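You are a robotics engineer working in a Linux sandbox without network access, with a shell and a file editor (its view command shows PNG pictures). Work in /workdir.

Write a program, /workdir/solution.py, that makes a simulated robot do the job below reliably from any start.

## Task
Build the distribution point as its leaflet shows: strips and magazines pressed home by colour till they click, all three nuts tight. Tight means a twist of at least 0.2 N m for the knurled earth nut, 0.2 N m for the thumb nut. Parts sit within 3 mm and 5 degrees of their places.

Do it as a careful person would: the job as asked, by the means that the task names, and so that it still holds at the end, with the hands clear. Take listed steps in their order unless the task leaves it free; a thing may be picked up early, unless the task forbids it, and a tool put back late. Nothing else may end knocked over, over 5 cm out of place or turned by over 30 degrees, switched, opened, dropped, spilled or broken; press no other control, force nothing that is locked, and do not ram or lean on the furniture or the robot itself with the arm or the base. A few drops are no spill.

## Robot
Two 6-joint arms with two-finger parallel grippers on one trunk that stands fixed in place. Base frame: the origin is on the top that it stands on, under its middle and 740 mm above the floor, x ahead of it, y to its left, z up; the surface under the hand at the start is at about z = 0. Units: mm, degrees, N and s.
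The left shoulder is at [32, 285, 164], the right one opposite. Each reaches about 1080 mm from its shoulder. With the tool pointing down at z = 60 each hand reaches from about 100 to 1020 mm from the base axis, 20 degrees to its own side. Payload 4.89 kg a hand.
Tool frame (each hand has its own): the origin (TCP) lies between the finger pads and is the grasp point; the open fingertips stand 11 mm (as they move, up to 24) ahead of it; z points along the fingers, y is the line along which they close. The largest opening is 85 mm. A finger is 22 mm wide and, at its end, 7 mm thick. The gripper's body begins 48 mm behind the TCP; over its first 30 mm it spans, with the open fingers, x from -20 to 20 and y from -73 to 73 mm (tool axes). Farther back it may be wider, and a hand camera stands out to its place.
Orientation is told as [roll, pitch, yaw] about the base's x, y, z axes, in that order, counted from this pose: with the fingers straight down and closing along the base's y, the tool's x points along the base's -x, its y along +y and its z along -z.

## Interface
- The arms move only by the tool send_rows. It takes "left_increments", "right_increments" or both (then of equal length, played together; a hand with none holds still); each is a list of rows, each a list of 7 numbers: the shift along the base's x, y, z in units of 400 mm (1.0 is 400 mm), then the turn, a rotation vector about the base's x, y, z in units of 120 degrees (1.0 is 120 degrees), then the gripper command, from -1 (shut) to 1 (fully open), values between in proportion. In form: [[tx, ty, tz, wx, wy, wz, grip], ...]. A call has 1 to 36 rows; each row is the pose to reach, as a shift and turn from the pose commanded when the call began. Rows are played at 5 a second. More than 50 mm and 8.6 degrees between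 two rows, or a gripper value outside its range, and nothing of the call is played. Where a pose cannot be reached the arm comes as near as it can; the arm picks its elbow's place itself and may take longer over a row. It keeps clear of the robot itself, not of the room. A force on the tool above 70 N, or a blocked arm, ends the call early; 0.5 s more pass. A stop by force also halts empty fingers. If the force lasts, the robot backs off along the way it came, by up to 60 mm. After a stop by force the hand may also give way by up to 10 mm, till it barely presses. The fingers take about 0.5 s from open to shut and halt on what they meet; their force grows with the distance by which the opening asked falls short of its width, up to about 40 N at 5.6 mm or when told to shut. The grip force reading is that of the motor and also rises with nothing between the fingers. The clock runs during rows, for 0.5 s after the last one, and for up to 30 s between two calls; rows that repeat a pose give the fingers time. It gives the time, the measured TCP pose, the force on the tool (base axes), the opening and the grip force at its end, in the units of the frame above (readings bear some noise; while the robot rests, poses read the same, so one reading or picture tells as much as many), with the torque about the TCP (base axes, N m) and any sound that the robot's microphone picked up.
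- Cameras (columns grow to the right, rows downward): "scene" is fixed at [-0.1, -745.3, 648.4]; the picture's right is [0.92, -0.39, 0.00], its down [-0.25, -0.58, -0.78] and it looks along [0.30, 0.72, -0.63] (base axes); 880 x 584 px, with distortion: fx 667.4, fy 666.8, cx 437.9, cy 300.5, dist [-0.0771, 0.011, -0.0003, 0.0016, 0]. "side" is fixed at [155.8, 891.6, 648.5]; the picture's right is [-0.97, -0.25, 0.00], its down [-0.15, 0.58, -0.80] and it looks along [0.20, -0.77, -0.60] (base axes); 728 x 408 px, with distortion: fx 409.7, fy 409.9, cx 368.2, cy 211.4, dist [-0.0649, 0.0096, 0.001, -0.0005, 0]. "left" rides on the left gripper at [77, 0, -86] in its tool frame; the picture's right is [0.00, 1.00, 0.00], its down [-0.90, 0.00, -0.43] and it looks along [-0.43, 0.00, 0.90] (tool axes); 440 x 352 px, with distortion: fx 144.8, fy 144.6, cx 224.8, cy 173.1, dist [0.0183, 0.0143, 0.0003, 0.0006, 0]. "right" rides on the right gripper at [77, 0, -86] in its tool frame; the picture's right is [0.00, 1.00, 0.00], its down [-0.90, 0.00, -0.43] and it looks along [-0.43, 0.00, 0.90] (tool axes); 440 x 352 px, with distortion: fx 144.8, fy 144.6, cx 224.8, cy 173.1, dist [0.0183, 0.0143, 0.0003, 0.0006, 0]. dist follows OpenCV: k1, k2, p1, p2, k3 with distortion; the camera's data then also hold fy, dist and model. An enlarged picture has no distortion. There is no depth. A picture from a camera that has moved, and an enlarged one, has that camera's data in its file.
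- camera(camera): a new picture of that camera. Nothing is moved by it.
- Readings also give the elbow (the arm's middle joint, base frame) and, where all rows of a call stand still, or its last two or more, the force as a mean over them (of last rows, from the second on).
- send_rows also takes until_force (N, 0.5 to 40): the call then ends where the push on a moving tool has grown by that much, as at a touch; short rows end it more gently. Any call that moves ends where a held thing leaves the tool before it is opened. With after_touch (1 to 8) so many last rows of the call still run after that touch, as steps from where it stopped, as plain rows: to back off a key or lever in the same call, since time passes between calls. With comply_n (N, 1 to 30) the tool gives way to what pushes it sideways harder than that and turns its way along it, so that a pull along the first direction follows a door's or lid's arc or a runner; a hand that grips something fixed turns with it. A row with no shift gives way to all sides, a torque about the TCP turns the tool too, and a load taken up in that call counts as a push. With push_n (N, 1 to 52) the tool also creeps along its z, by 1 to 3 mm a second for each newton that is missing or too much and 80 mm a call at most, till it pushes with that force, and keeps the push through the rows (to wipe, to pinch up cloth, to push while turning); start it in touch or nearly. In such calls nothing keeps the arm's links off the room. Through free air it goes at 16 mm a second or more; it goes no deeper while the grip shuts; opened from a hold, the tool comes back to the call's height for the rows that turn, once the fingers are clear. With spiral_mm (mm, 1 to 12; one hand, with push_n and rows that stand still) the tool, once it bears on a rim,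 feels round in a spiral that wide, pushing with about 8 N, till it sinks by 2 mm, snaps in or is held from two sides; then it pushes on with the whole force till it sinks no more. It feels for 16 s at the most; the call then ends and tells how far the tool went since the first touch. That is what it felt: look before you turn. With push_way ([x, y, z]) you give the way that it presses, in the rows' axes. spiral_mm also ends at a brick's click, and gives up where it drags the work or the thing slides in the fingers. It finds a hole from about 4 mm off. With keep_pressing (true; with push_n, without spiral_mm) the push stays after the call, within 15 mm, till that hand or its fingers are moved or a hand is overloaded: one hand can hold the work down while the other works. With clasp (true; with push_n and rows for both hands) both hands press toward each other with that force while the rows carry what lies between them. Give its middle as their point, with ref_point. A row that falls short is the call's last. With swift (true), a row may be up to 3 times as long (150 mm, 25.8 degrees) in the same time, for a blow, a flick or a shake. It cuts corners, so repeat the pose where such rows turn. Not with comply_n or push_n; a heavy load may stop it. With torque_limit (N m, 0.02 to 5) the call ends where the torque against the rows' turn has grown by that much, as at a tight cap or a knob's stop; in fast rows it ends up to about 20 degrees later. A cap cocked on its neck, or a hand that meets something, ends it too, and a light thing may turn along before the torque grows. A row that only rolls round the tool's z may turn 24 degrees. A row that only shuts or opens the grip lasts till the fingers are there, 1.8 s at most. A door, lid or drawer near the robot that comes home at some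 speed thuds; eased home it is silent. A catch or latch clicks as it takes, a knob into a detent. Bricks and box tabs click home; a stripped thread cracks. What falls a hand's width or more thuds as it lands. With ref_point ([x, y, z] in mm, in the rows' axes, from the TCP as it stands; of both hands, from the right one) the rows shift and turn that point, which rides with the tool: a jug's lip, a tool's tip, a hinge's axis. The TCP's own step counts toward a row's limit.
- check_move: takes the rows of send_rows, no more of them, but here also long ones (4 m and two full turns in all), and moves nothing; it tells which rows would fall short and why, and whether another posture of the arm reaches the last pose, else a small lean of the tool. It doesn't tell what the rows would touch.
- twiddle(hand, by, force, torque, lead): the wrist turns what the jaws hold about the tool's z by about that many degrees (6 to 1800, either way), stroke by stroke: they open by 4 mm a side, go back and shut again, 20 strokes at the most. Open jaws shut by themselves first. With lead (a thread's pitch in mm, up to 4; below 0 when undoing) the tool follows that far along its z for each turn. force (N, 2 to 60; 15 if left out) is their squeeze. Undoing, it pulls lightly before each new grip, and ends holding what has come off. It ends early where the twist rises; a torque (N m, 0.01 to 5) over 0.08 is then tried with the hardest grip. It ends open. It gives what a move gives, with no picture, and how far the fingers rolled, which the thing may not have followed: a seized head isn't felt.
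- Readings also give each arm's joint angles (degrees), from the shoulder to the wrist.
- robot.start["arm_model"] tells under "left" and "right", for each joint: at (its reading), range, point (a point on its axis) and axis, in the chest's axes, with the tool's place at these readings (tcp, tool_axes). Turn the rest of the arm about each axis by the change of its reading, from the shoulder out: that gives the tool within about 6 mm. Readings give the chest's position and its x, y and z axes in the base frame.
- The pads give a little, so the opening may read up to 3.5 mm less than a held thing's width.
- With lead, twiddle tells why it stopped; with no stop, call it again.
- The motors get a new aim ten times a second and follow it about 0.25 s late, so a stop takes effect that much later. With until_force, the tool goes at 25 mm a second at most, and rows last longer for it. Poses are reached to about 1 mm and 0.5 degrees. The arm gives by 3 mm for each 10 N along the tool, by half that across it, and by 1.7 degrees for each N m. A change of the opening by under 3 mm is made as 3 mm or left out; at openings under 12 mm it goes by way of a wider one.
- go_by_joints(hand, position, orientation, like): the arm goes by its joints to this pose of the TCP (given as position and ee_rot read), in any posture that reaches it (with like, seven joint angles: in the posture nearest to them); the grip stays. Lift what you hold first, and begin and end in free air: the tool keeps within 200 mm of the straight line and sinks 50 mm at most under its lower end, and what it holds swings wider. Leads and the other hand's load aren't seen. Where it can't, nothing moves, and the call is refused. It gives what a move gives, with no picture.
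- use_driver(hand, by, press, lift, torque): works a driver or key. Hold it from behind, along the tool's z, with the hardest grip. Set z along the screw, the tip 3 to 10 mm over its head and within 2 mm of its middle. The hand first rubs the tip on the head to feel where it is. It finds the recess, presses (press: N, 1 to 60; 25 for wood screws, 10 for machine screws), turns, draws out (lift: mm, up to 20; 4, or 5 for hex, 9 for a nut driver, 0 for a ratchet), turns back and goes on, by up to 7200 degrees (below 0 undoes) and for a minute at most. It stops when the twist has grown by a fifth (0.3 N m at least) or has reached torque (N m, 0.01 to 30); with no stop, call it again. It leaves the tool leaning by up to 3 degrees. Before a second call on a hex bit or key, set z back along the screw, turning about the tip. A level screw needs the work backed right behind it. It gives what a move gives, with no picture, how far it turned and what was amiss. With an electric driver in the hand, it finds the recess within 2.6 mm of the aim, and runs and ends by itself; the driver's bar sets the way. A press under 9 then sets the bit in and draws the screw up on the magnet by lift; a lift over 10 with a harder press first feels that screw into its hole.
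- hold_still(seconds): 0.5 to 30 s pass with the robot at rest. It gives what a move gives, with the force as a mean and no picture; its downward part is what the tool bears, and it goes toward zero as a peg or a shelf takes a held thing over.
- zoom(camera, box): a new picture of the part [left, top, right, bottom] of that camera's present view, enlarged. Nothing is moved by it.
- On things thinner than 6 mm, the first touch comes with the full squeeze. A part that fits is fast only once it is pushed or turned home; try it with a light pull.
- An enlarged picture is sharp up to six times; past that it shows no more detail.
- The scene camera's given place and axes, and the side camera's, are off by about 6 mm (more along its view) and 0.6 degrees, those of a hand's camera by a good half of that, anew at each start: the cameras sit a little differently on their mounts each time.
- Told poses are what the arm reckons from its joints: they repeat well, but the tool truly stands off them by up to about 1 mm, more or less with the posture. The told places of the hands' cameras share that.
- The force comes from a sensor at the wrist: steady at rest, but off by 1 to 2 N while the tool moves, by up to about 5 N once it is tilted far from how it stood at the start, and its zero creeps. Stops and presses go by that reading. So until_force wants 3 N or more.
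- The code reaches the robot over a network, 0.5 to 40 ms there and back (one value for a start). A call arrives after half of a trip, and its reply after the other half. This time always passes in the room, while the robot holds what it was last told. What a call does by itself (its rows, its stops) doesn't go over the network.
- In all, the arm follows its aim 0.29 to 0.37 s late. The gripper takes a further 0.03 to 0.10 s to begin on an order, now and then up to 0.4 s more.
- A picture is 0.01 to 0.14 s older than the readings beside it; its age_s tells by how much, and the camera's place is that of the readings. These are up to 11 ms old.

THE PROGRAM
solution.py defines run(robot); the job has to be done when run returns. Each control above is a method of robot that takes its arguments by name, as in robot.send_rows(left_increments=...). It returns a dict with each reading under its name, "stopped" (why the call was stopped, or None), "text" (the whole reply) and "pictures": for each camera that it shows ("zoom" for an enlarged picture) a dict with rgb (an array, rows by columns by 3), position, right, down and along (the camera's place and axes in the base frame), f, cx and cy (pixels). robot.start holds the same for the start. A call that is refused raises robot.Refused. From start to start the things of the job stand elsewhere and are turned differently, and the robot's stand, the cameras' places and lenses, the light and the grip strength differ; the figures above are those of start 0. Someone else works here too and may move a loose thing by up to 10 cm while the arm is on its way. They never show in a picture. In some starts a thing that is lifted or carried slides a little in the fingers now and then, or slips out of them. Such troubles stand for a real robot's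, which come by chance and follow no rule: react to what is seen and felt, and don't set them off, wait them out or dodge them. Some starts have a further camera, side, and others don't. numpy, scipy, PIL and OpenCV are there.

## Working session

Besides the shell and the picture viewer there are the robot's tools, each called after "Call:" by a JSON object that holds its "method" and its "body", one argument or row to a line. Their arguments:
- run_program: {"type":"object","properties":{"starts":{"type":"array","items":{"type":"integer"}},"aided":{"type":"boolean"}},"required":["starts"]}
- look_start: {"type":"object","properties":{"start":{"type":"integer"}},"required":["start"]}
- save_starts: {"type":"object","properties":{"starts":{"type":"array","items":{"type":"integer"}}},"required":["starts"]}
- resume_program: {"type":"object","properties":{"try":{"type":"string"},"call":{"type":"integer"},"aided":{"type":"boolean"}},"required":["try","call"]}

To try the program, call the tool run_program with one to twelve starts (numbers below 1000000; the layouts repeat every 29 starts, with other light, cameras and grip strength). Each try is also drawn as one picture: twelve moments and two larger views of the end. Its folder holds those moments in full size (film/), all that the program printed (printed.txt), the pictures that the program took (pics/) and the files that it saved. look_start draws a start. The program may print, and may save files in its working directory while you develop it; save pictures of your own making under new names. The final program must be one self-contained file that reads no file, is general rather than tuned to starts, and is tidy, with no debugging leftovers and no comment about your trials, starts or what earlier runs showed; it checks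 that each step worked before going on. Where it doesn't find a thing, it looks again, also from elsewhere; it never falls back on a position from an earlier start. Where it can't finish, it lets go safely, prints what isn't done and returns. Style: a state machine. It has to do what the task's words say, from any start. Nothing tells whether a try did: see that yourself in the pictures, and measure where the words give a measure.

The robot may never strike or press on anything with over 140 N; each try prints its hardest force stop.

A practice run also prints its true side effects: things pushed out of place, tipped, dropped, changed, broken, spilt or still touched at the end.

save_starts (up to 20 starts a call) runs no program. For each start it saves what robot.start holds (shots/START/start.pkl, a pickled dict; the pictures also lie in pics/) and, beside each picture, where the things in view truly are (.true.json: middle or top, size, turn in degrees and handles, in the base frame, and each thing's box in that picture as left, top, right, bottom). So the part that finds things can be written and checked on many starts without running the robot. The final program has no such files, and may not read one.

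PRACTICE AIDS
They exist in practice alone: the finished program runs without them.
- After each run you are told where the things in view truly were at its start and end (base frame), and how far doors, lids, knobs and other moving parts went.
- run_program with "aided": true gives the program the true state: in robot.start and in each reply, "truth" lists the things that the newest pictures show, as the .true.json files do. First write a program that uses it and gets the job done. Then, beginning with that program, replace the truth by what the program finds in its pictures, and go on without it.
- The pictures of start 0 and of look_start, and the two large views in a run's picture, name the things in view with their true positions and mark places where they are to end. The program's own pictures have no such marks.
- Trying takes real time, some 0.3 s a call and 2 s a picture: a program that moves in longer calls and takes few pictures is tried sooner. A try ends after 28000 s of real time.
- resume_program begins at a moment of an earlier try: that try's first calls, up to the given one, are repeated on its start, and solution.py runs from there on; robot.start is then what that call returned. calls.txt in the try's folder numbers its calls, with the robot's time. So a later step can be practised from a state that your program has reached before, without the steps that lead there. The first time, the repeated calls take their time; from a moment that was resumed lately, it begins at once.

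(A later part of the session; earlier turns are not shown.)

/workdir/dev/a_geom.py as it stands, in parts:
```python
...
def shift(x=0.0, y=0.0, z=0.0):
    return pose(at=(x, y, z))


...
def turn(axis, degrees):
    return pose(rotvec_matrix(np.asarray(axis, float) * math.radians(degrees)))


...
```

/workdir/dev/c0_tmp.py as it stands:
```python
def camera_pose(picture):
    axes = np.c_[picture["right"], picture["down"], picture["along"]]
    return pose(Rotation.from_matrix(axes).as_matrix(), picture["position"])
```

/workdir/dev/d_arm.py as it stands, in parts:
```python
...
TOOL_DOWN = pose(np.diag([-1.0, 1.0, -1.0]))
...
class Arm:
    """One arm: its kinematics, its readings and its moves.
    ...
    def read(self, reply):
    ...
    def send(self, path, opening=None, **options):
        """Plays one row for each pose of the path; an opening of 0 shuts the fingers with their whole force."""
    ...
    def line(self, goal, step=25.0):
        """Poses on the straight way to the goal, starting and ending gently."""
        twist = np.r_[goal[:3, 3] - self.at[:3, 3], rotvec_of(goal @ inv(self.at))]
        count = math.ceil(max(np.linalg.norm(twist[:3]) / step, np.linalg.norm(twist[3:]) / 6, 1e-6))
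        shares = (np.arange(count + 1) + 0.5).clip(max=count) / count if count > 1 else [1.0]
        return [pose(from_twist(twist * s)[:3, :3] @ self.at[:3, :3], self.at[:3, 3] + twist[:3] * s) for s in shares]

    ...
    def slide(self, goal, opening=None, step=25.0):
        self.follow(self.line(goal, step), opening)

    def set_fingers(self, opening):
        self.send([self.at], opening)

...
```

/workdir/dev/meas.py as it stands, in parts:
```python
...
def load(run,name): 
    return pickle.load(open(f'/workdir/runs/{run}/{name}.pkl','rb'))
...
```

```bash
cd /workdir/dev && cat > mkexp.sh <<'EOF'
#!/bin/bash
# usage: mkexp.sh exp.py  -> solution.py
cd /workdir/dev
cat a_geom.py b_things.py c0_tmp.py d_arm.py x_common.py $1 > ../solution.py
EOF
chmod +x mkexp.sh
cat > x_common.py <<'EOF'

import pickle, time
def down(x,y,z,yaw): return shift(x,y,z)@turn(Z,yaw)@TOOL_DOWN
def rep(A,tag,r=None,t0=None):
    r=A.reply if r is None else r
    txt=r['text']
    extra=[l for l in txt.split('\n') if not l.startswith(('left_','right_','chest','time_s'))]
    print(tag,'t',r['time_s'],'p',A.measured[:3,3].round(1),'rot',r[A.side+'_ee_rot'],'F',A.force,'M',A.moment,'w',A.opening,r[A.side+'_finger_force'],'|',' / '.join(extra),flush=True)
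def snap(A,name,box=(170,130,280,218)):
    p=A.robot.zoom(camera=A.side,box=list(box))['pictures']['zoom']
    cv2.imwrite(name+'.png',p['rgb'][:,:,::-1]); pickle.dump(p,open(name+'.pkl','wb'))
def setup(robot,start=0):
    now=robot.start
    robot.start=pickle.load(open(f'/workdir/shots/{start}/start.pkl','rb'))
    L,R=Arm(robot,'left'),Arm(robot,'right')
    for A in (L,R):
        if A.side+'_position' in now: A.read(now); A.at=A.measured
    return L,R
def over(A,x,y,z,yaw,hi=150,opening=None):
    p=A.at.copy(); 
    if p[2,3]<hi-1: p[2,3]=hi; A.slide(p)
    A.slide(down(x,y,max(hi,z),yaw),opening,step=45)
    if z<hi: A.slide(down(x,y,z,yaw))
def pick(A,x,y,z,yaw,opening):
    over(A,x,y,z,yaw,opening=opening); rep(A,'at pick'); A.set_fingers(0); rep(A,'shut')
EOF
cat > x1.py <<'EOF'
def run(robot):
    L,R=setup(robot)
    L.slide(down(420,560,380,0),step=45)
    print(robot.check_move(right_increments=[[0,0,-0.1,0,0,0,1]]))
    pick(R,351,-311,26,-60,40)
    over(R,220,115,85,-90); snap(R,'bar_hover')
    r=R.send([down(220,115,z,-90) for z in (75,65,55,45,40)],until_force=5); rep(R,'bar down')
    if R.at[2,3]>55:
        R.send([R.at]*2,push_n=10,spiral_mm=4); rep(R,'spiral')
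    snap(R,'bar_down')
    R.set_fingers(30); rep(R,'open')
    pick(R,445,23,28,0,45)
    over(R,220,115,85,0); snap(R,'nut_hover')
    r=R.send([down(220,115,z,0) for z in (80,75,70,65,60)],until_force=5); rep(R,'nut down')
    snap(R,'nut_down')
    for k in range(3):
        R.read(robot.twiddle(hand='right',by=720,force=15,torque=0.3,lead=1.0)); R.at=R.measured; rep(R,'twiddle')
        snap(R,'nut_tw%d'%k)
        if R.reply['stopped']: break
EOF
./mkexp.sh x1.py
```

```text
(no output)
```

Call:
{"method": "run_program", "body": {
  "starts": [0]
}}

```text
start 0: the program ran to its end; ended at 192 s after 28 calls; force stops 0; side effects: none; picture: runs/008_start0/film.png
truly, at the start (base frame, mm): distribution case middle [280.0, 115.0, 49.0], turned -90.0 degrees; cable grommet middle [413.0, -28.0, 10.0], turned -111.0 degrees; cable grommet middle [428.0, -139.0, 10.0], turned -69.0 degrees; earth bar middle [351.0, -311.0, 6.0], turned -60.0 degrees; case cover middle [280.0, 391.0, 38.0], turned 147.0 degrees; terminal strip middle [329.0, -95.0, 16.0], turned -98.0 degrees; arrester magazine middle [201.0, -259.0, 14.0], turned 9.0 degrees; terminal strip middle [124.0, -95.0, 10.0], turned 31.0 degrees; arrester magazine middle [295.0, -198.0, 14.0], turned 12.0 degrees; terminal strip middle [254.0, -92.0, 16.0], turned -90.0 degrees; arrester magazine middle [250.0, -378.0, 11.0], turned 160.0 degrees; knurled earth nut middle [445.0, 23.0, 8.0], turned -93.0 degrees; thumb nut middle [445.0, 139.0, 8.0], turned 150.0 degrees; thumb nut middle [420.0, 85.0, 8.0], turned -108.0 degrees; distribution point leaflet middle [588.0, 117.0, 133.0], turned -90.0 degrees
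truly, at the end (base frame, mm): distribution case middle [280.0, 114.0, 49.0], turned -90.0 degrees; cable grommet middle [413.0, -28.0, 10.0], turned -111.0 degrees; cable grommet middle [428.0, -139.0, 10.0], turned -69.0 degrees; earth bar middle [220.0, 114.0, 28.0], turned -89.0 degrees; case cover middle [280.0, 391.0, 38.0], turned 147.0 degrees; terminal strip middle [329.0, -95.0, 16.0], turned -98.0 degrees; arrester magazine middle [201.0, -259.0, 14.0], turned 9.0 degrees; terminal strip middle [124.0, -95.0, 10.0], turned 31.0 degrees; arrester magazine middle [295.0, -198.0, 14.0], turned 12.0 degrees; terminal strip middle [254.0, -92.0, 16.0], turned -90.0 degrees; arrester magazine middle [250.0, -378.0, 11.0], turned 160.0 degrees; knurled earth nut middle [220.0, 114.0, 42.0], turned -99.0 degrees; thumb nut middle [445.0, 139.0, 8.0], turned 150.0 degrees; thumb nut middle [420.0, 85.0, 8.0], turned -108.0 degrees; distribution point leaflet middle [588.0, 117.0, 133.0], turned -90.0 degrees; scrap tray middle [335.0, 635.0, 13.0], turned -93.0 degrees
truly, parts that move: white kit box lid flap turns from 90 (shut) to 0 (open) degrees: 0 at the start, 0 to 0 on the way, 0 at the end; white kit box right lid wing turns from 90 (shut) to 0 (open) degrees: 0 at the start, 0 to 0 on the way, 0 at the end
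{'stopped': None, 'text': 'every row is in reach', 'every row is in reach': '', 'pictures': {}}
at pick t 8.4 p [ 351.4 -310.8   26. ] rot [0.2, 0.1, -59.7] F [-0.3 -0.1  0.5] M [ 0.   -0.03  0.03] w 40.3 0.1 | right joints allow a turn about the tool's z of: [120.0, -230.0]
shut t 9.5 p [ 351.3 -310.8   26.1] rot [0.2, 0.1, -60.2] F [-0.35  0.07  1.16] M [-0.08 -0.01  0.03] w 14.1 40.1 | right joints allow a turn about the tool's z of: [120.0, -230.0]
bar down t 18.8 p [219.8 115.2  49. ] rot [0.0, -0.1, -89.9] F [ 0.2 -0.2  1.4] M [-0.01  0.03  0.03] w 14.1 39.2 | right joints allow a turn about the tool's z of: [20.0, -320.0] / stopped in row 5 (right hand): the force on the tool changed by as much as was asked; the commanded pose now lies on the row's line, as far along as the tool got
open t 20.0 p [219.8 115.2  49. ] rot [0.0, -0.1, -89.9] F [ 0.03 -0.17  0.58] M [-0.02  0.    0.02] w 29.6 0.1 | right joints allow a turn about the tool's z of: [20.0, -320.0]
at pick t 28.3 p [445.2  22.3  28.5] rot [-0.1, -0.1, 0.0] F [ 0.1 -0.4  0.5] M [0.04 0.03 0.02] w 44.3 0.1 | right joints allow a turn about the tool's z of: [140.0, -210.0]
shut t 29.4 p [445.2  22.2  28.5] rot [-0.1, -0.1, 0.0] F [-0.05 -0.37  0.43] M [ 0.02 -0.04  0.02] w 26.0 39.4 | right joints allow a turn about the tool's z of: [140.0, -210.0]
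nut down t 37.2 p [220.8 114.8  68. ] rot [0.2, 0.1, 0.0] F [ 0.  -0.3  1.3] M [ 0.1  -0.02  0.03] w 26.0 39.6 | right joints allow a turn about the tool's z of: [110.0, -230.0] / stopped in row 5 (right hand): the force on the tool changed by as much as was asked; the commanded pose now lies on the row's line, as far along as the tool got
twiddle t 88.0 p [220.1 114.7  65.9] rot [0.4, -0.3, 0.5] F [-0.19 -0.29  0.21] M [ 0.04 -0.01  0.02] w 38.9 0.1 | fingers rolled: 720.0 / strokes: 6
twiddle t 140.0 p [220.7 114.9  64. ] rot [0.6, -1.1, 0.7] F [-0.32 -0.19  0.2 ] M [ 0.01 -0.03  0.01] w 38.9 0.2 | fingers rolled: 720.0 / strokes: 6
twiddle t 191.6 p [219.7 114.   62.6] rot [-0.3, -1.3, 0.9] F [-0.39 -0.24 -0.01] M [ 0.04 -0.05  0.01] w 38.4 0.0 | fingers rolled: 720.0 / strokes: 6
```

```bash
cd /workdir && cat runs/008_start0/calls.txt | cut -c1-200; cat > dev/mont.py <<'EOF'
import sys,cv2,numpy as np
out=sys.argv[1]; cols=int(sys.argv[2]); ims=[cv2.imread(f) for f in sys.argv[3:]]
h=max(i.shape[0] for i in ims); w=max(i.shape[1] for i in ims)
rows=(len(ims)+cols-1)//cols; M=np.zeros((rows*h,cols*w,3),np.uint8)
for k,(i,f) in enumerate(zip(ims,sys.argv[3:])):
    cv2.putText(i,f.split('/')[-1][:-4],(4,14),0,0.45,(0,255,255),1)
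    M[k//cols*h:k//cols*h+i.shape[0],k%cols*w:k%cols*w+i.shape[1]]=i
cv2.imwrite(out,M)
EOF
cd runs/008_start0 && python3 ../../dev/mont.py ../../pics/m.png 3 bar_hover.png bar_down.png nut_hover.png nut_down.png nut_tw0.png nut_tw2.png
```

```text
1 2.9 s send_rows
2 3.0 s check_move
3 6.3 s send_rows
4 8.4 s send_rows
5 9.5 s send_rows
6 11.6 s send_rows
7 14.7 s send_rows
8 16.4 s send_rows
9 16.4 s zoom
10 18.8 s send_rows
11 18.9 s zoom
12 20.0 s send_rows
13 22.1 s send_rows
14 26.2 s send_rows
15 28.3 s send_rows
16 29.4 s send_rows
17 31.5 s send_rows
18 33.8 s send_rows
19 35.5 s send_rows
20 35.5 s zoom
21 37.2 s send_rows
22 37.2 s zoom
23 88.0 s twiddle
24 88.1 s zoom
25 140.0 s twiddle
26 140.1 s zoom
27 191.6 s twiddle
28 191.7 s zoom
```

View /workdir/pics/m.png

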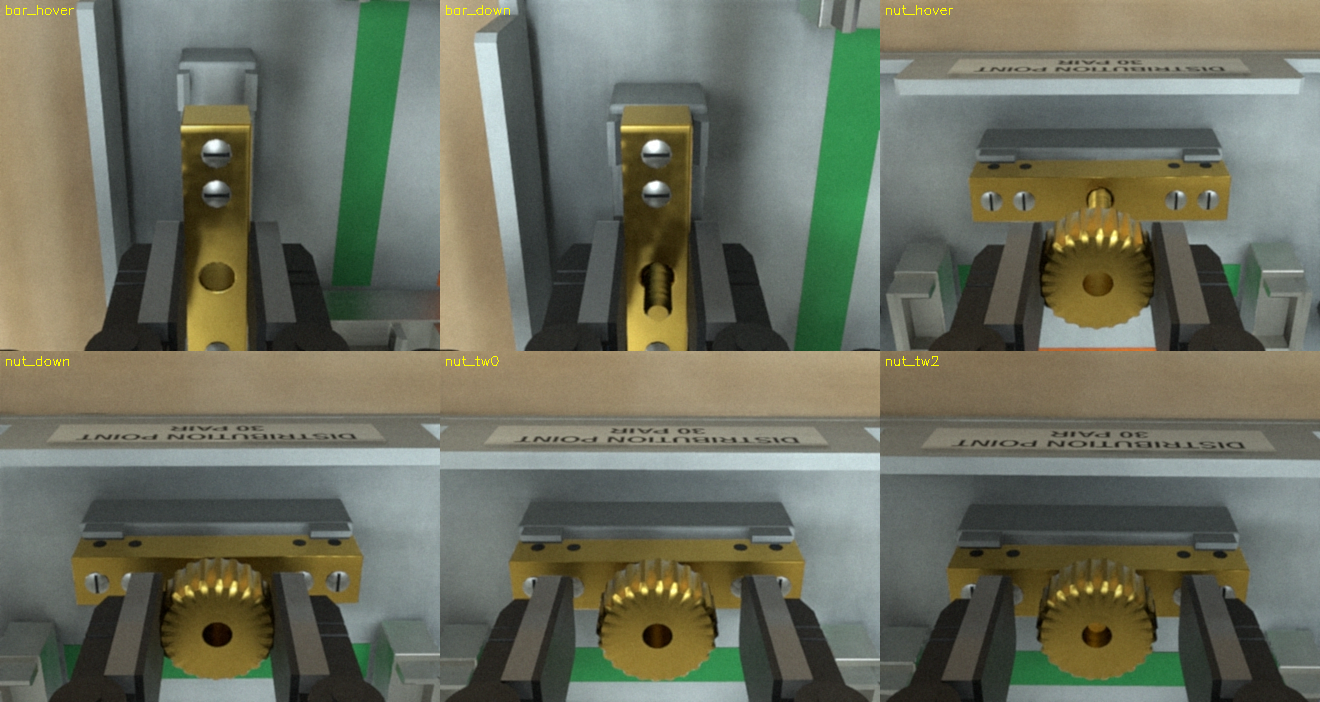

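```bash
cd /workdir/dev && cat > x2.py <<'EOF'
def press(A,tag,x,y,z0,z1,yaw,forces=(10,20,30,40)):
    A.send([down(x,y,z,yaw) for z in np.linspace(z0,z1,6)],until_force=5); rep(A,tag+' touch'); snap(A,tag+'_touch',(150,110,300,230))
    for f in forces:
        A.send([A.at]*4,push_n=f); rep(A,tag+' push %d'%f)
    snap(A,tag+'_pushed',(150,110,300,230))
def run(robot):
    L,R=setup(robot)
    R.read(robot.hold_still(seconds=0.5)); R.at=R.measured; L.read(R.reply); L.at=L.measured
    for k in range(3):
        R.read(robot.twiddle(hand='right',by=720,force=15,torque=0.3,lead=1.0)); R.at=R.measured; rep(R,'twiddle')
        print(R.reply['text'])
        snap(R,'nut_tw%d'%k)
        if R.reply['stopped'] or R.reply.get('fingers rolled',0)<700: break
    R.grip=0
    p=R.at.copy(); p[2,3]=150; R.slide(p)
    pick(R,428,-139,32,-69,40)
    over(R,188,114.5-65,75,-90); snap(R,'grom_hover')
    press(R,'grom',188,114.5-65,70,35,-90)
    R.set_fingers(28); rep(R,'open')
    pick(R,254,-92,36,-90,40)
    over(R,268,114.5,80,-90); snap(R,'strip_hover',(150,110,300,230))
    press(R,'strip',268,114.5,75,35,-90)
    R.set_fingers(30); rep(R,'open')
    p=R.at.copy(); p[2,3]=150; R.slide(p)
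    snap(R,'end',(150,80,300,200))
EOF
./mkexp.sh x2.py
```

```text
(no output)
```

Call:
{"method": "resume_program", "body": {
  "try": "008_start0",
  "call": 27
}}

```text
start 0: the program crashed; ended at 215 s after 8 calls; force stops 0; side effects: none; picture: runs/009_start0/film.png
truly, at the start (base frame, mm): distribution case middle [280.0, 115.0, 49.0], turned -90.0 degrees; cable grommet middle [413.0, -28.0, 10.0], turned -111.0 degrees; cable grommet middle [428.0, -139.0, 10.0], turned -69.0 degrees; earth bar middle [351.0, -311.0, 6.0], turned -60.0 degrees; case cover middle [280.0, 391.0, 38.0], turned 147.0 degrees; terminal strip middle [329.0, -95.0, 16.0], turned -98.0 degrees; arrester magazine middle [201.0, -259.0, 14.0], turned 9.0 degrees; terminal strip middle [124.0, -95.0, 10.0], turned 31.0 degrees; arrester magazine middle [295.0, -198.0, 14.0], turned 12.0 degrees; terminal strip middle [254.0, -92.0, 16.0], turned -90.0 degrees; arrester magazine middle [250.0, -378.0, 11.0], turned 160.0 degrees; knurled earth nut middle [445.0, 23.0, 8.0], turned -93.0 degrees; thumb nut middle [445.0, 139.0, 8.0], turned 150.0 degrees; thumb nut middle [420.0, 85.0, 8.0], turned -108.0 degrees; distribution point leaflet middle [588.0, 117.0, 133.0], turned -90.0 degrees
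truly, at the end (base frame, mm): distribution case middle [279.0, 114.0, 49.0], turned -89.0 degrees; cable grommet middle [413.0, -28.0, 10.0], turned -111.0 degrees; cable grommet middle [429.0, -139.0, 10.0], turned -69.0 degrees; earth bar middle [219.0, 113.0, 28.0], turned -89.0 degrees; case cover middle [280.0, 391.0, 38.0], turned 147.0 degrees; terminal strip middle [329.0, -95.0, 16.0], turned -98.0 degrees; arrester magazine middle [201.0, -259.0, 14.0], turned 9.0 degrees; terminal strip middle [124.0, -95.0, 10.0], turned 31.0 degrees; arrester magazine middle [295.0, -198.0, 14.0], turned 12.0 degrees; terminal strip middle [254.0, -92.0, 16.0], turned -90.0 degrees; arrester magazine middle [250.0, -378.0, 11.0], turned 160.0 degrees; knurled earth nut middle [219.0, 113.0, 42.0], turned -119.0 degrees; thumb nut middle [445.0, 139.0, 8.0], turned 150.0 degrees; thumb nut middle [420.0, 85.0, 8.0], turned -108.0 degrees; distribution point leaflet middle [588.0, 117.0, 133.0], turned -90.0 degrees; scrap tray middle [335.0, 635.0, 13.0], turned -93.0 degrees
truly, parts that move: white kit box lid flap turns from 90 (shut) to 0 (open) degrees: 0 at the start, 0 to 0 on the way, 0 at the end; white kit box right lid wing turns from 90 (shut) to 0 (open) degrees: 0 at the start, 0 to 0 on the way, 0 at the end
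twiddle t 204.5 p [219.2 113.2  62.6] rot [-0.1, -1.4, -14.4] F [-0.11 -0.24  0.39] M [ 0.01 -0.01  0.02] w 38.4 0.0 | fingers rolled: 8.0 / strokes: 2 / stopped: the twist at the wrist rose to the torque asked for
time_s: 204.5
left_position: [420.1, 560.0, 379.6]
left_ee_rot: [0.0, 0.0, 0.1]
left_force: [0.7, -0.5, -0.2]
left_mean force: [0.65, -0.53, -0.13]
left_moment: [0.08, 0.08, 0.02]
left_width: 85.3
left_finger_force: 0.1
left_joint angles: [-41.6, -17.3, 0.0, 99.8, 82.5, 90.0, -41.5]
left_elbow: [-30.0, 331.0, 570.0]
right_position: [219.2, 113.2, 62.6]
right_ee_rot: [-0.1, -1.4, -14.4]
right_force: [0.0, -0.2, 0.3]
right_mean force: [-0.11, -0.24, 0.39]
right_moment: [0.01, -0.01, 0.02]
right_width: 38.4
right_finger_force: 0.0
right_joint angles: [60.1, 20.1, 0.0, 111.2, 131.6, 91.4, 74.5]
right_elbow: [126.9, -290.1, 563.0]
chest position: [-0.1, -0.1, 164.0]
chest axes: [[1.0, 0.0, 0.0], [0.0, 1.0, 0.0], [0.0, 0.0, 1.0]]
fingers rolled: 8.0
strokes: 2
stopped: the twist at the wrist rose to the torque asked for
at pick t 211.7 p [ 427.9 -139.    32.1] rot [0.2, 0.0, -68.9] F [-0.5 -0.7  0.8] M [ 0.1  -0.06  0.04] w 39.3 0.1 | right joints allow a turn about the tool's z of: [80.0, -260.0]
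shut t 212.8 p [ 427.8 -139.    32. ] rot [0.2, 0.0, -68.8] F [-0.39 -0.81  0.71] M [ 0.12 -0.06  0.02] w 15.1 39.8 | right joints allow a turn about the tool's z of: [80.0, -260.0]
Traceback (most recent call last):
  File "solution.py", line 560, in run
    over(R,188,114.5-65,75,-90); snap(R,'grom_hover')
    ~~~~^^^^^^^^^^^^^^^^^^^^^^^
  File "solution.py", line 539, in over
    if p[2,3]<hi-1: p[2,3]=hi; A.slide(p)
                               ~~~~~~~^^^
  File "solution.py", line 497, in slide
    self.follow(self.line(goal, step), opening)
    ~~~~~~~~~~~^^^^^^^^^^^^^^^^^^^^^^^^^^^^^^^^
  File "solution.py", line 493, in follow
    raise Trouble(f"the {self.side} arm did not get through: {reply['stopped'] or 'it fell short'}")
<run_path>.Trouble: the right arm did not get through: stopped in row 7 (right hand): the held thing left the tool; the commanded pose is now the measured one
```

View /workdir/runs/009_start0/film.png

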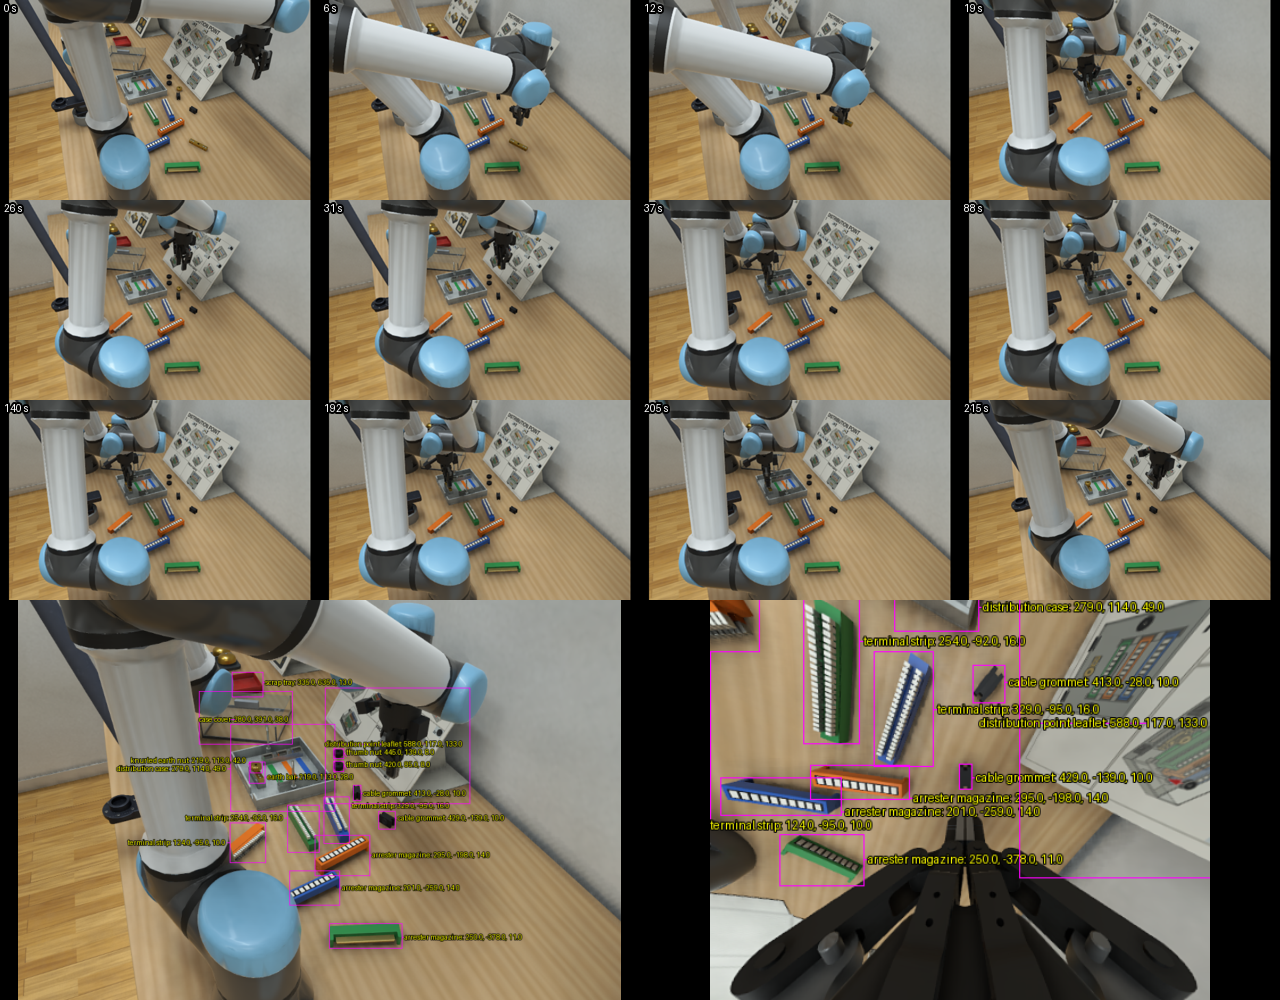

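```bash
cd /workdir/dev && cat >> x_common.py <<'EOF'
def resume(robot):
    L,R=setup(robot)
    R.read(robot.hold_still(seconds=0.5)); R.at=R.measured; L.read(R.reply); L.at=L.measured
    for A in (L,R): A.grip=-1 if A.reply[A.side+'_finger_force']>10 else 2*A.opening/85.3-1
    return L,R
def press(A,tag,x,y,z0,z1,yaw,forces=(10,20,30,40)):
    A.send([down(x,y,z,yaw) for z in np.linspace(z0,z1,6)],until_force=5); rep(A,tag+' touch'); snap(A,tag+'_touch',(150,110,300,230))
    for f in forces:
        A.send([A.at]*4,push_n=f); rep(A,tag+' push %d'%f)
    snap(A,tag+'_pushed',(150,110,300,230))
def grab(A,x,y,z,yaw,opening):
    for k in range(3):
        pick(A,x,y,z,yaw,opening)
        snap(A,'grab%d_%d'%(x,k))
        for dz in (5,15,40,100):
            A.send([down(x,y,z+dz,yaw)]*2 if dz<50 else A.line(down(x,y,z+dz,yaw))); rep(A,'lift %d'%dz)
            if A.reply['stopped']: break
        else: return
EOF
cat > x3.py <<'EOF'
def run(robot):
    L,R=resume(robot)
    grab(R,429,-139,32,-69,40)
    over(R,187,114-65,75,-89); snap(R,'grom_hover')
    press(R,'grom',188,114-65,70,35,-89)
    R.set_fingers(28); rep(R,'open')
    grab(R,254,-92,36,-90,40)
    over(R,267,114,80,-89); snap(R,'strip_hover',(150,110,300,230))
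    press(R,'strip',267,114,75,35,-89)
    R.set_fingers(30); rep(R,'open')
    p=R.at.copy(); p[2,3]=150; R.slide(p)
    snap(R,'end',(150,80,300,200))
EOF
./mkexp.sh x3.py
```

```text
(no output)
```

Call:
{"method": "resume_program", "body": {
  "try": "009_start0",
  "call": 35
}}

```text
start 0: the program crashed; ended at 242 s after 22 calls; force stops 0; side effects: none; picture: runs/010_start0/film.png
truly, at the start (base frame, mm): distribution case middle [280.0, 115.0, 49.0], turned -90.0 degrees; cable grommet middle [413.0, -28.0, 10.0], turned -111.0 degrees; cable grommet middle [428.0, -139.0, 10.0], turned -69.0 degrees; earth bar middle [351.0, -311.0, 6.0], turned -60.0 degrees; case cover middle [280.0, 391.0, 38.0], turned 147.0 degrees; terminal strip middle [329.0, -95.0, 16.0], turned -98.0 degrees; arrester magazine middle [201.0, -259.0, 14.0], turned 9.0 degrees; terminal strip middle [124.0, -95.0, 10.0], turned 31.0 degrees; arrester magazine middle [295.0, -198.0, 14.0], turned 12.0 degrees; terminal strip middle [254.0, -92.0, 16.0], turned -90.0 degrees; arrester magazine middle [250.0, -378.0, 11.0], turned 160.0 degrees; knurled earth nut middle [445.0, 23.0, 8.0], turned -93.0 degrees; thumb nut middle [445.0, 139.0, 8.0], turned 150.0 degrees; thumb nut middle [420.0, 85.0, 8.0], turned -108.0 degrees; distribution point leaflet middle [588.0, 117.0, 133.0], turned -90.0 degrees
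truly, at the end (base frame, mm): distribution case middle [279.0, 114.0, 49.0], turned -89.0 degrees; cable grommet middle [413.0, -28.0, 10.0], turned -111.0 degrees; cable grommet middle [191.0, 50.0, 37.0], turned -97.0 degrees; earth bar middle [219.0, 113.0, 28.0], turned -89.0 degrees; case cover middle [280.0, 391.0, 38.0], turned 147.0 degrees; terminal strip middle [329.0, -95.0, 16.0], turned -98.0 degrees; arrester magazine middle [201.0, -259.0, 14.0], turned 9.0 degrees; terminal strip middle [124.0, -95.0, 10.0], turned 31.0 degrees; arrester magazine middle [295.0, -198.0, 14.0], turned 12.0 degrees; terminal strip middle [254.0, -92.0, 16.0], turned -90.0 degrees; arrester magazine middle [250.0, -378.0, 11.0], turned 160.0 degrees; knurled earth nut middle [219.0, 113.0, 42.0], turned -119.0 degrees; thumb nut middle [445.0, 139.0, 8.0], turned 150.0 degrees; thumb nut middle [420.0, 85.0, 8.0], turned -108.0 degrees; scrap tray middle [335.0, 635.0, 13.0], turned -93.0 degrees; distribution point leaflet middle [588.0, 117.0, 133.0], turned -90.0 degrees
0.3, 0.0, -69.2] F [-0.7 -0.4 -0.1] M [ 0.05 -0.09  0.  ] w 15.1 40.0 | right joints allow a turn about the tool's z of: [80.0, -260.0]
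grom touch t 232.1 p [188.7  49.7  63. ] rot [-0.3, -0.1, -88.9] F [-0.3 -0.4  1.4] M [ 0.07 -0.05  0.03] w 15.1 39.9 | right joints allow a turn about the tool's z of: [20.0, -320.0] / stopped in row 4 (right hand): the force on the tool changed by as much as was asked; the commanded pose now lies on the row's line, as far along as the tool got
grom push 10 t 233.6 p [188.8  49.8  62.9] rot [-0.3, 0.0, -88.9] F [-1.32 -2.24  8.33] M [ 0.06 -0.01  0.04] w 15.1 39.8 | right joints allow a turn about the tool's z of: [20.0, -320.0]
grom push 20 t 235.1 p [188.9  49.9  62.7] rot [-0.2, 0.4, -88.9] F [-1.64 -2.72 18.  ] M [ 0.2  -0.01  0.04] w 14.7 39.6 | right joints allow a turn about the tool's z of: [20.0, -320.0]
grom push 30 t 236.6 p [189.1  50.2  62.6] rot [-0.2, 0.6, -88.8] F [-2.73 -5.13 28.61] M [0.23 0.07 0.06] w 14.7 39.5 | right joints allow a turn about the tool's z of: [20.0, -320.0]
grom push 40 t 238.1 p [189.6  50.7  62.8] rot [-0.2, 0.8, -88.8] F [-3.76 -7.54 37.87] M [0.23 0.09 0.08] w 14.7 40.1 | right joints allow a turn about the tool's z of: [20.0, -320.0]
open t 240.1 p [189.6  50.7  63. ] rot [-0.2, 0.8, -88.8] F [-0.51 -0.3   0.9 ] M [ 0.06 -0.07  0.02] w 27.5 0.1 | right joints allow a turn about the tool's z of: [20.0, -320.0]
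Traceback (most recent call last):
  File "solution.py", line 568, in run
    grab(R,254,-92,36,-90,40)
    ~~~~^^^^^^^^^^^^^^^^^^^^^
  File "solution.py", line 556, in grab
    pick(A,x,y,z,yaw,opening)
    ~~~~^^^^^^^^^^^^^^^^^^^^^
  File "solution.py", line 543, in pick
    over(A,x,y,z,yaw,opening=opening); rep(A,'at pick'); A.set_fingers(0); rep(A,'shut')
    ~~~~^^^^^^^^^^^^^^^^^^^^^^^^^^^^^
  File "solution.py", line 539, in over
    if p[2,3]<hi-1: p[2,3]=hi; A.slide(p)
                               ~~~~~~~^^^
  File "solution.py", line 497, in slide
    self.follow(self.line(goal, step), opening)
    ~~~~~~~~~~~^^^^^^^^^^^^^^^^^^^^^^^^^^^^^^^^
  File "solution.py", line 493, in follow
    raise Trouble(f"the {self.side} arm did not get through: {reply['stopped'] or 'it fell short'}")
<run_path>.Trouble: the right arm did not get through: it fell short
```

```bash
cd /workdir && cut -c1-170 runs/010_start0/printed.txt | head -20; tail -5 runs/010_start0/calls.txt; cd runs/010_start0 && python3 ../../dev/mont.py ../../pics/m.png 3 grab429_0.png grom_hover.png grom_touch.png grom_pushed.png film/11*.png
```

```text
at pick t 219.1 p [ 429.4 -138.9   32.1] rot [-0.3, 0.0, -69.2] F [-0.3 -0.5  0.7] M [ 0.07 -0.04  0.  ] w 39.9 0.0 | right joints allow a turn about the tool's z of: [80
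shut t 220.4 p [ 429.4 -138.9   32. ] rot [-0.3, 0.0, -69.2] F [-0.31 -0.55  0.67] M [ 0.08 -0.04  0.  ] w 15.1 40.0 | right joints allow a turn about the tool's z of: [8
lift 5 t 221.6 p [ 429.5 -138.8   37.2] rot [-0.3, 0.0, -69.2] F [-0.7 -0.6 -0.3] M [ 0.07 -0.06  0.  ] w 15.1 39.9 | right joints allow a turn about the tool's z of: [80
lift 15 t 222.7 p [ 429.4 -138.7   47.1] rot [-0.3, 0.0, -69.2] F [-0.3 -0.4 -0.3] M [ 0.05 -0.04 -0.01] w 15.1 39.1 | right joints allow a turn about the tool's z of: [8
lift 40 t 223.7 p [ 429.4 -138.9   72.2] rot [-0.3, 0.0, -69.2] F [-0.1 -1.1  0. ] M [ 0.13 -0.02 -0.01] w 15.1 40.6 | right joints allow a turn about the tool's z of: [8
lift 100 t 225.2 p [ 429.4 -138.8  131.8] rot [-0.3, 0.0, -69.2] F [-0.7 -0.4 -0.1] M [ 0.05 -0.09  0.  ] w 15.1 40.0 | right joints allow a turn about the tool's z of: [
grom touch t 232.1 p [188.7  49.7  63. ] rot [-0.3, -0.1, -88.9] F [-0.3 -0.4  1.4] M [ 0.07 -0.05  0.03] w 15.1 39.9 | right joints allow a turn about the tool's z of: [
grom push 10 t 233.6 p [188.8  49.8  62.9] rot [-0.3, 0.0, -88.9] F [-1.32 -2.24  8.33] M [ 0.06 -0.01  0.04] w 15.1 39.8 | right joints allow a turn about the tool's z o
grom push 20 t 235.1 p [188.9  49.9  62.7] rot [-0.2, 0.4, -88.9] F [-1.64 -2.72 18.  ] M [ 0.2  -0.01  0.04] w 14.7 39.6 | right joints allow a turn about the tool's z o
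grom push 30 t 236.6 p [189.1  50.2  62.6] rot [-0.2, 0.6, -88.8] F [-2.73 -5.13 28.61] M [0.23 0.07 0.06] w 14.7 39.5 | right joints allow a turn about the tool's z of: 
grom push 40 t 238.1 p [189.6  50.7  62.8] rot [-0.2, 0.8, -88.8] F [-3.76 -7.54 37.87] M [0.23 0.09 0.08] w 14.7 40.1 | right joints allow a turn about the tool's z of: 
open t 240.1 p [189.6  50.7  63. ] rot [-0.2, 0.8, -88.8] F [-0.51 -0.3   0.9 ] M [ 0.06 -0.07  0.02] w 27.5 0.1 | right joints allow a turn about the tool's z of: [20.0,
Traceback (most recent call last):
  File "solution.py", line 568, in run
    grab(R,254,-92,36,-90,40)
    ~~~~^^^^^^^^^^^^^^^^^^^^^
53 236.6 s send_rows
54 238.1 s send_rows
55 238.1 s zoom
56 240.1 s send_rows
57 242.0 s send_rows
```

View /workdir/pics/m.png

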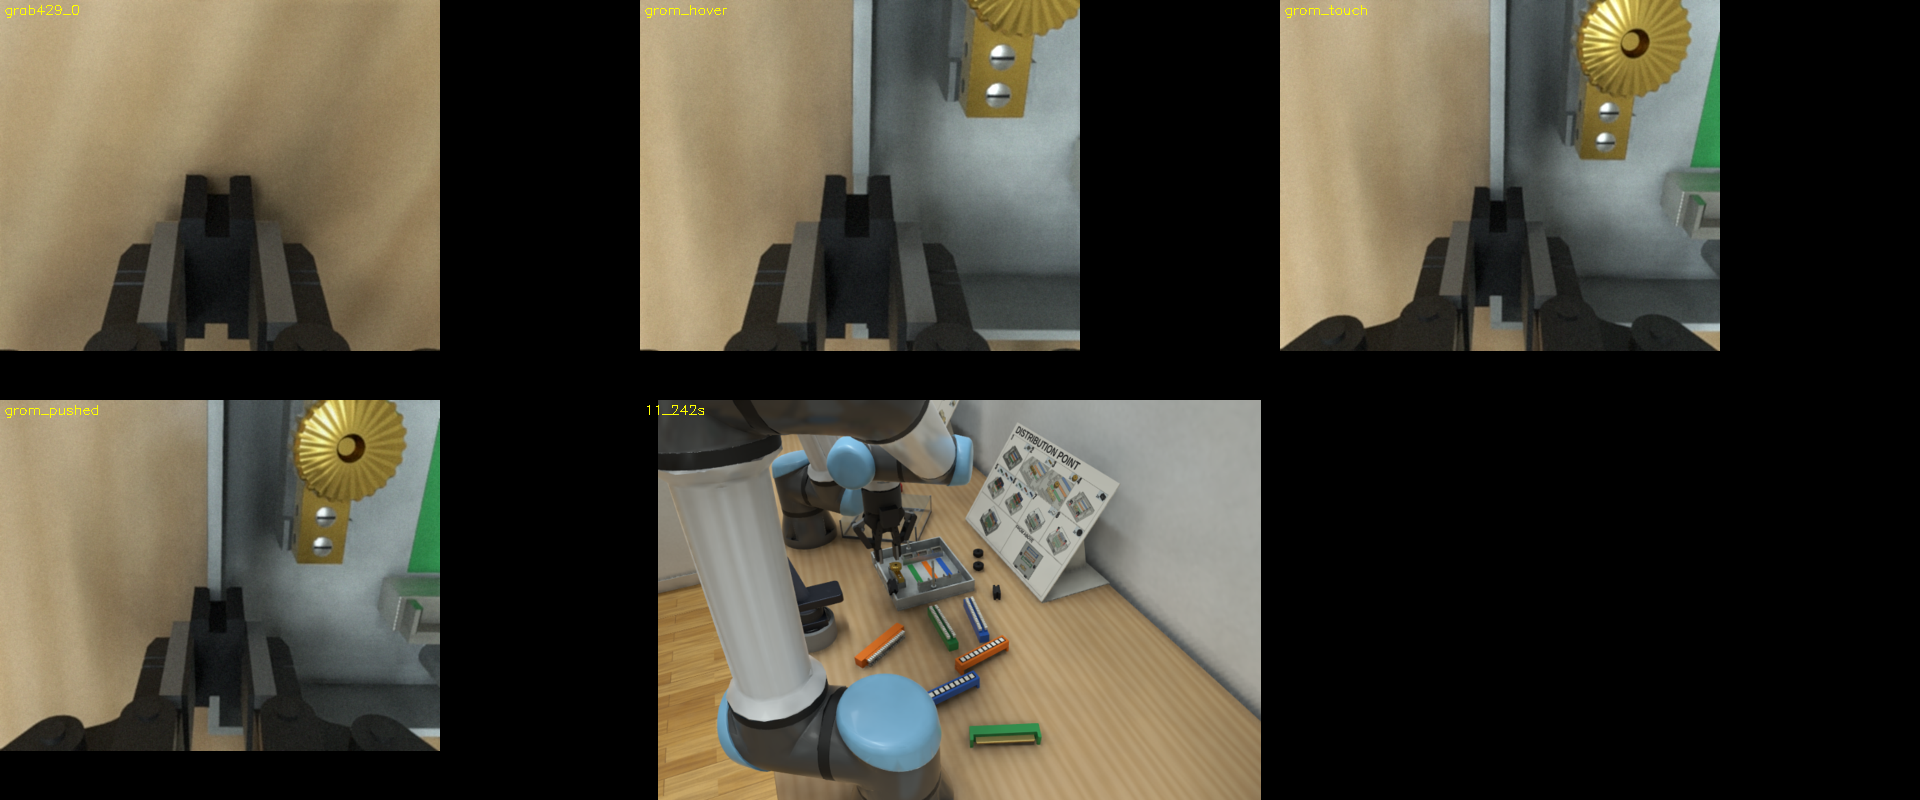

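```bash
cd /workdir/dev && cat >> x_common.py <<'EOF'
class Logged:
    def __init__(s,robot): s._r=robot; s.start=robot.start; s.Refused=robot.Refused; s._f=open('log.txt','w'); s._n=0
    def __getattr__(s,name):
        def call(**kw):
            t=time.time(); r=getattr(s._r,name)(**kw); s._n+=1
            args={k:(f"{len(v)} rows, last {np.round(np.array(v[-1])*([400]*3+[120]*3+[1]),2).tolist()}" if k.endswith('increments') else v) for k,v in kw.items()}
            side='left' if ('left_increments' in kw or kw.get('hand')=='left') else 'right'
            other='right' if side=='left' else 'left'
            lines=[l for l in r['text'].split('\n') if not l.startswith(('chest',other+'_',side+'_elbow',side+' joints allow'))]
            s._f.write(f"#{s._n} {name} {args} real {time.time()-t:.1f}\n    "+'; '.join(lines).replace(side+'_','')[:900]+'\n'); s._f.flush()
            return r
        return call
EOF
cat > x4.py <<'EOF'
def run(robot):
    robot=Logged(robot)
    L,R=resume(robot)
    R.send([R.at]*2,push_n=15,spiral_mm=3); rep(R,'spiral'); snap(R,'sp')
    for f in (20,30): R.send([R.at]*4,push_n=f); rep(R,'push %d'%f)
    R.set_fingers(28); rep(R,'open')
    grab(R,254,-92,36,-90,40)
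    over(R,267,114,80,-89); snap(R,'strip_hover',(150,110,300,230))
    R.send([down(267,114,z,-89) for z in np.linspace(75,35,6)],until_force=5); rep(R,'touch'); snap(R,'strip_touch',(150,110,300,230))
    R.send([R.at]*2,push_n=10,spiral_mm=3); rep(R,'spiral')
    for f in (10,20,30,40): R.send([R.at]*4,push_n=f); rep(R,'push %d'%f)
    snap(R,'strip_pushed',(150,110,300,230))
    R.set_fingers(30); rep(R,'open')
    p=R.at.copy(); p[2,3]=150; R.slide(p)
    snap(R,'end',(150,80,300,200))
EOF
./mkexp.sh x4.py; sed -n 44,52p ../runs/010_start0/calls.txt
```

```text
44 225.2 s send_rows
45 226.3 s send_rows
46 228.8 s send_rows
47 230.5 s send_rows
48 230.6 s zoom
49 232.1 s send_rows
50 232.1 s zoom
51 233.6 s send_rows
52 235.1 s send_rows
```

Call:
{"method": "resume_program", "body": {
  "try": "010_start0",
  "call": 49
}}

```text
start 0: the program crashed; ended at 246 s after 7 calls; force stops 0; side effects: none; picture: runs/011_start0/film.png
truly, at the start (base frame, mm): distribution case middle [280.0, 115.0, 49.0], turned -90.0 degrees; cable grommet middle [413.0, -28.0, 10.0], turned -111.0 degrees; cable grommet middle [428.0, -139.0, 10.0], turned -69.0 degrees; earth bar middle [351.0, -311.0, 6.0], turned -60.0 degrees; case cover middle [280.0, 391.0, 38.0], turned 147.0 degrees; terminal strip middle [329.0, -95.0, 16.0], turned -98.0 degrees; arrester magazine middle [201.0, -259.0, 14.0], turned 9.0 degrees; terminal strip middle [124.0, -95.0, 10.0], turned 31.0 degrees; arrester magazine middle [295.0, -198.0, 14.0], turned 12.0 degrees; terminal strip middle [254.0, -92.0, 16.0], turned -90.0 degrees; arrester magazine middle [250.0, -378.0, 11.0], turned 160.0 degrees; knurled earth nut middle [445.0, 23.0, 8.0], turned -93.0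 degrees; thumb nut middle [445.0, 139.0, 8.0], turned 150.0 degrees; thumb nut middle [420.0, 85.0, 8.0], turned -108.0 degrees; distribution point leaflet middle [588.0, 117.0, 133.0], turned -90.0 degrees
truly, at the end (base frame, mm): distribution case middle [279.0, 114.0, 49.0], turned -89.0 degrees; cable grommet middle [413.0, -28.0, 10.0], turned -111.0 degrees; cable grommet middle [188.0, 48.0, 22.0], turned -89.0 degrees; earth bar middle [219.0, 113.0, 28.0], turned -89.0 degrees; case cover middle [280.0, 391.0, 38.0], turned 147.0 degrees; terminal strip middle [329.0, -95.0, 16.0], turned -98.0 degrees; arrester magazine middle [201.0, -259.0, 14.0], turned 9.0 degrees; terminal strip middle [124.0, -95.0, 10.0], turned 31.0 degrees; arrester magazine middle [295.0, -198.0, 14.0], turned 12.0 degrees; terminal strip middle [254.0, -92.0, 16.0], turned -90.0 degrees; arrester magazine middle [250.0, -378.0, 11.0], turned 160.0 degrees; knurled earth nut middle [219.0, 113.0, 42.0], turned -119.0 degrees; thumb nut middle [445.0, 139.0, 8.0], turned 150.0 degrees; thumb nut middle [420.0, 85.0, 8.0], turned -108.0 degrees; scrap tray middle [335.0, 635.0, 13.0], turned -93.0 degrees; distribution point leaflet middle [588.0, 117.0, 133.0], turned -90.0 degrees
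spiral t 239.2 p [187.7  47.1  43.3] rot [-0.6, -1.4, -89.3] F [-0.8  -1.09  8.68] M [ 0.01 -0.07  0.02] w 14.7 39.8 | right joints allow a turn about the tool's z of: [20.0, -320.0] / the right tool went since the first touch: [-0.8, -2.4, -19.6] / stopped in row 2 (right hand): it sank and bears again, or is held from two sides; the commanded pose is now the measured one
push 20 t 240.8 p [188.   47.5  43.1] rot [-0.6, -1.4, -89.3] F [-2.53 -3.58 16.5 ] M [-0.13  0.04  0.01] w 14.7 39.5 | right joints allow a turn about the tool's z of: [20.0, -320.0]
push 30 t 242.3 p [188.2  47.6  43.1] rot [-0.5, -1.3, -89.3] F [-3.23 -4.36 28.08] M [-0.17  0.05  0.03] w 14.7 39.6 | right joints allow a turn about the tool's z of: [20.0, -320.0]
open t 244.2 p [188.2  47.5  43.3] rot [-0.6, -1.3, -89.3] F [-0.47 -0.17  0.53] M [ 0.03 -0.05  0.01] w 27.5 0.0 | right joints allow a turn about the tool's z of: [20.0, -320.0]
Traceback (most recent call last):
  File "solution.py", line 580, in run
    grab(R,254,-92,36,-90,40)
    ~~~~^^^^^^^^^^^^^^^^^^^^^
  File "solution.py", line 556, in grab
    pick(A,x,y,z,yaw,opening)
    ~~~~^^^^^^^^^^^^^^^^^^^^^
  File "solution.py", line 543, in pick
    over(A,x,y,z,yaw,opening=opening); rep(A,'at pick'); A.set_fingers(0); rep(A,'shut')
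    ~~~~^^^^^^^^^^^^^^^^^^^^^^^^^^^^^
  File "solution.py", line 539, in over
    if p[2,3]<hi-1: p[2,3]=hi; A.slide(p)
                               ~~~~~~~^^^
  File "solution.py", line 497, in slide
    self.follow(self.line(goal, step), opening)
    ~~~~~~~~~~~^^^^^^^^^^^^^^^^^^^^^^^^^^^^^^^^
  File "solution.py", line 493, in follow
    raise Trouble(f"the {self.side} arm did not get through: {reply['stopped'] or 'it fell short'}")
<run_path>.Trouble: the right arm did not get through: it fell short
```

```bash
cd /workdir && cat runs/011_start0/log.txt
```

```text
#1 hold_still {'seconds': 0.5} real 1.9
    time_s: 233.1; position: [188.6, 49.5, 63.1]; ee_rot: [-0.3, -0.1, -88.9]; force: [-0.3, 0.0, 0.9]; mean force: [-0.39, -0.03, 1.11]; moment: [0.03, -0.04, 0.03]; width: 15.1; finger_force: 40.3; joint angles: [58.6, 12.0, 0.0, 122.3, 134.1, 89.8, 147.5]
#2 send_rows {'right_increments': '2 rows, last [0.0, 0.0, 0.0, 0.0, 0.0, 0.0, -1.0]', 'push_n': 15, 'spiral_mm': 3} real 12.9
    time_s: 239.2; position: [187.7, 47.1, 43.3]; ee_rot: [-0.6, -1.4, -89.3]; force: [-0.8, -0.3, 2.0]; mean force: [-0.8, -1.09, 8.68]; moment: [0.01, -0.07, 0.02]; width: 14.7; finger_force: 39.8; joint angles: [58.7, 14.4, 0.0, 122.8, 135.7, 90.2, 148.1]; the right tool went since the first touch: [-0.8, -2.4, -19.6]; stopped in row 2 (right hand): it sank and bears again, or is held from two sides; the commanded pose is now the measured one
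#3 zoom {'camera': 'right', 'box': [170, 130, 280, 218]} real 1.3
    3.99 times; it has an f, cx and cy of its own
#4 send_rows {'right_increments': '4 rows, last [0.0, 0.0, 0.0, 0.0, 0.0, 0.0, -1.0]', 'push_n': 20} real 2.5
    time_s: 240.8; position: [188.0, 47.5, 43.1]; ee_rot: [-0.6, -1.4, -89.3]; force: [-2.5, -3.8, 19.2]; mean force: [-2.53, -3.58, 16.5]; moment: [-0.13, 0.04, 0.01]; width: 14.7; finger_force: 39.5; joint angles: [58.7, 14.5, 0.0, 122.8, 135.7, 90.2, 148.1]
#5 send_rows {'right_increments': '4 rows, last [0.0, 0.0, 0.0, 0.0, 0.0, 0.0, -1.0]', 'push_n': 30} real 3.1
    time_s: 242.3; position: [188.2, 47.6, 43.1]; ee_rot: [-0.5, -1.3, -89.3]; force: [-3.1, -4.6, 29.9]; mean force: [-3.23, -4.36, 28.08]; moment: [-0.17, 0.05, 0.03]; width: 14.7; finger_force: 39.6; joint angles: [58.7, 14.5, 0.0, 122.8, 135.9, 90.2, 148.0]
#6 send_rows {'right_increments': '1 rows, last [0.0, 0.0, 0.0, 0.0, 0.0, 0.0, -0.34]'} real 3.5
    time_s: 244.2; position: [188.2, 47.5, 43.3]; ee_rot: [-0.6, -1.3, -89.3]; force: [-0.5, -0.2, 0.4]; mean force: [-0.47, -0.17, 0.53]; moment: [0.03, -0.05, 0.01]; width: 27.5; finger_force: 0.0; joint angles: [58.7, 14.4, 0.0, 122.8, 135.8, 90.2, 148.0]
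#7 send_rows {'right_increments': '7 rows, last [0.0, 0.0, 106.9, 0.0, 0.0, 0.0, -0.34]'} real 2.5
    time_s: 246.3; position: [187.8, 46.4, 139.2]; ee_rot: [-0.6, -1.3, -89.3]; force: [-0.5, -0.2, 0.1]; moment: [0.03, -0.06, 0.01]; width: 27.5; finger_force: 0.1; joint angles: [58.7, 4.9, 0.0, 116.5, 119.9, 90.2, 148.0]
```

```bash
cd /workdir/dev && cat > x5.py <<'EOF'
def up(A,z=150):
    p=A.at.copy(); p[2,3]=z; A.send(A.line(p)+[p]); rep(A,'up'); A.at=A.measured
def seat(A,tag,x,y,z0,z1,yaw):
    over(A,x,y,z0+5,yaw); snap(A,tag+'_hover',(150,110,300,230))
    A.send([down(x,y,z,yaw) for z in np.linspace(z0,z1,6)],until_force=5); rep(A,'touch'); snap(A,tag+'_touch',(150,110,300,230))
    A.send([A.at]*2,push_n=8,spiral_mm=3); rep(A,'spiral')
    for f in (10,15,20,25,30,40):
        A.send([shift(z=-k*3)@A.at for k in range(1,8)],until_force=f); rep(A,'press %d'%f)
    snap(A,tag+'_pushed',(150,110,300,230))
    A.send([shift(z=k*1)@A.at for k in range(1,4)],until_force=5); rep(A,'pull')
    A.set_fingers(30); rep(A,'open')
    up(A)
    snap(A,tag+'_end',(150,80,300,200))
def run(robot):
    robot=Logged(robot)
    L,R=resume(robot)
    grab(R,254,-92,33,-90,40)
    seat(R,'strip',267,113.5,75,30,-89)
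    grab(R,329,-95,33,-98,40)
    seat(R,'strip2',343,115,75,30,-89)
    grab(R,201,-259,38,9,40)
    seat(R,'mag',343,115,90,50,-89)
EOF
./mkexp.sh x5.py; tail -2 ../runs/011_start0/calls.txt
```

```text
55 244.2 s send_rows
56 246.3 s send_rows
```

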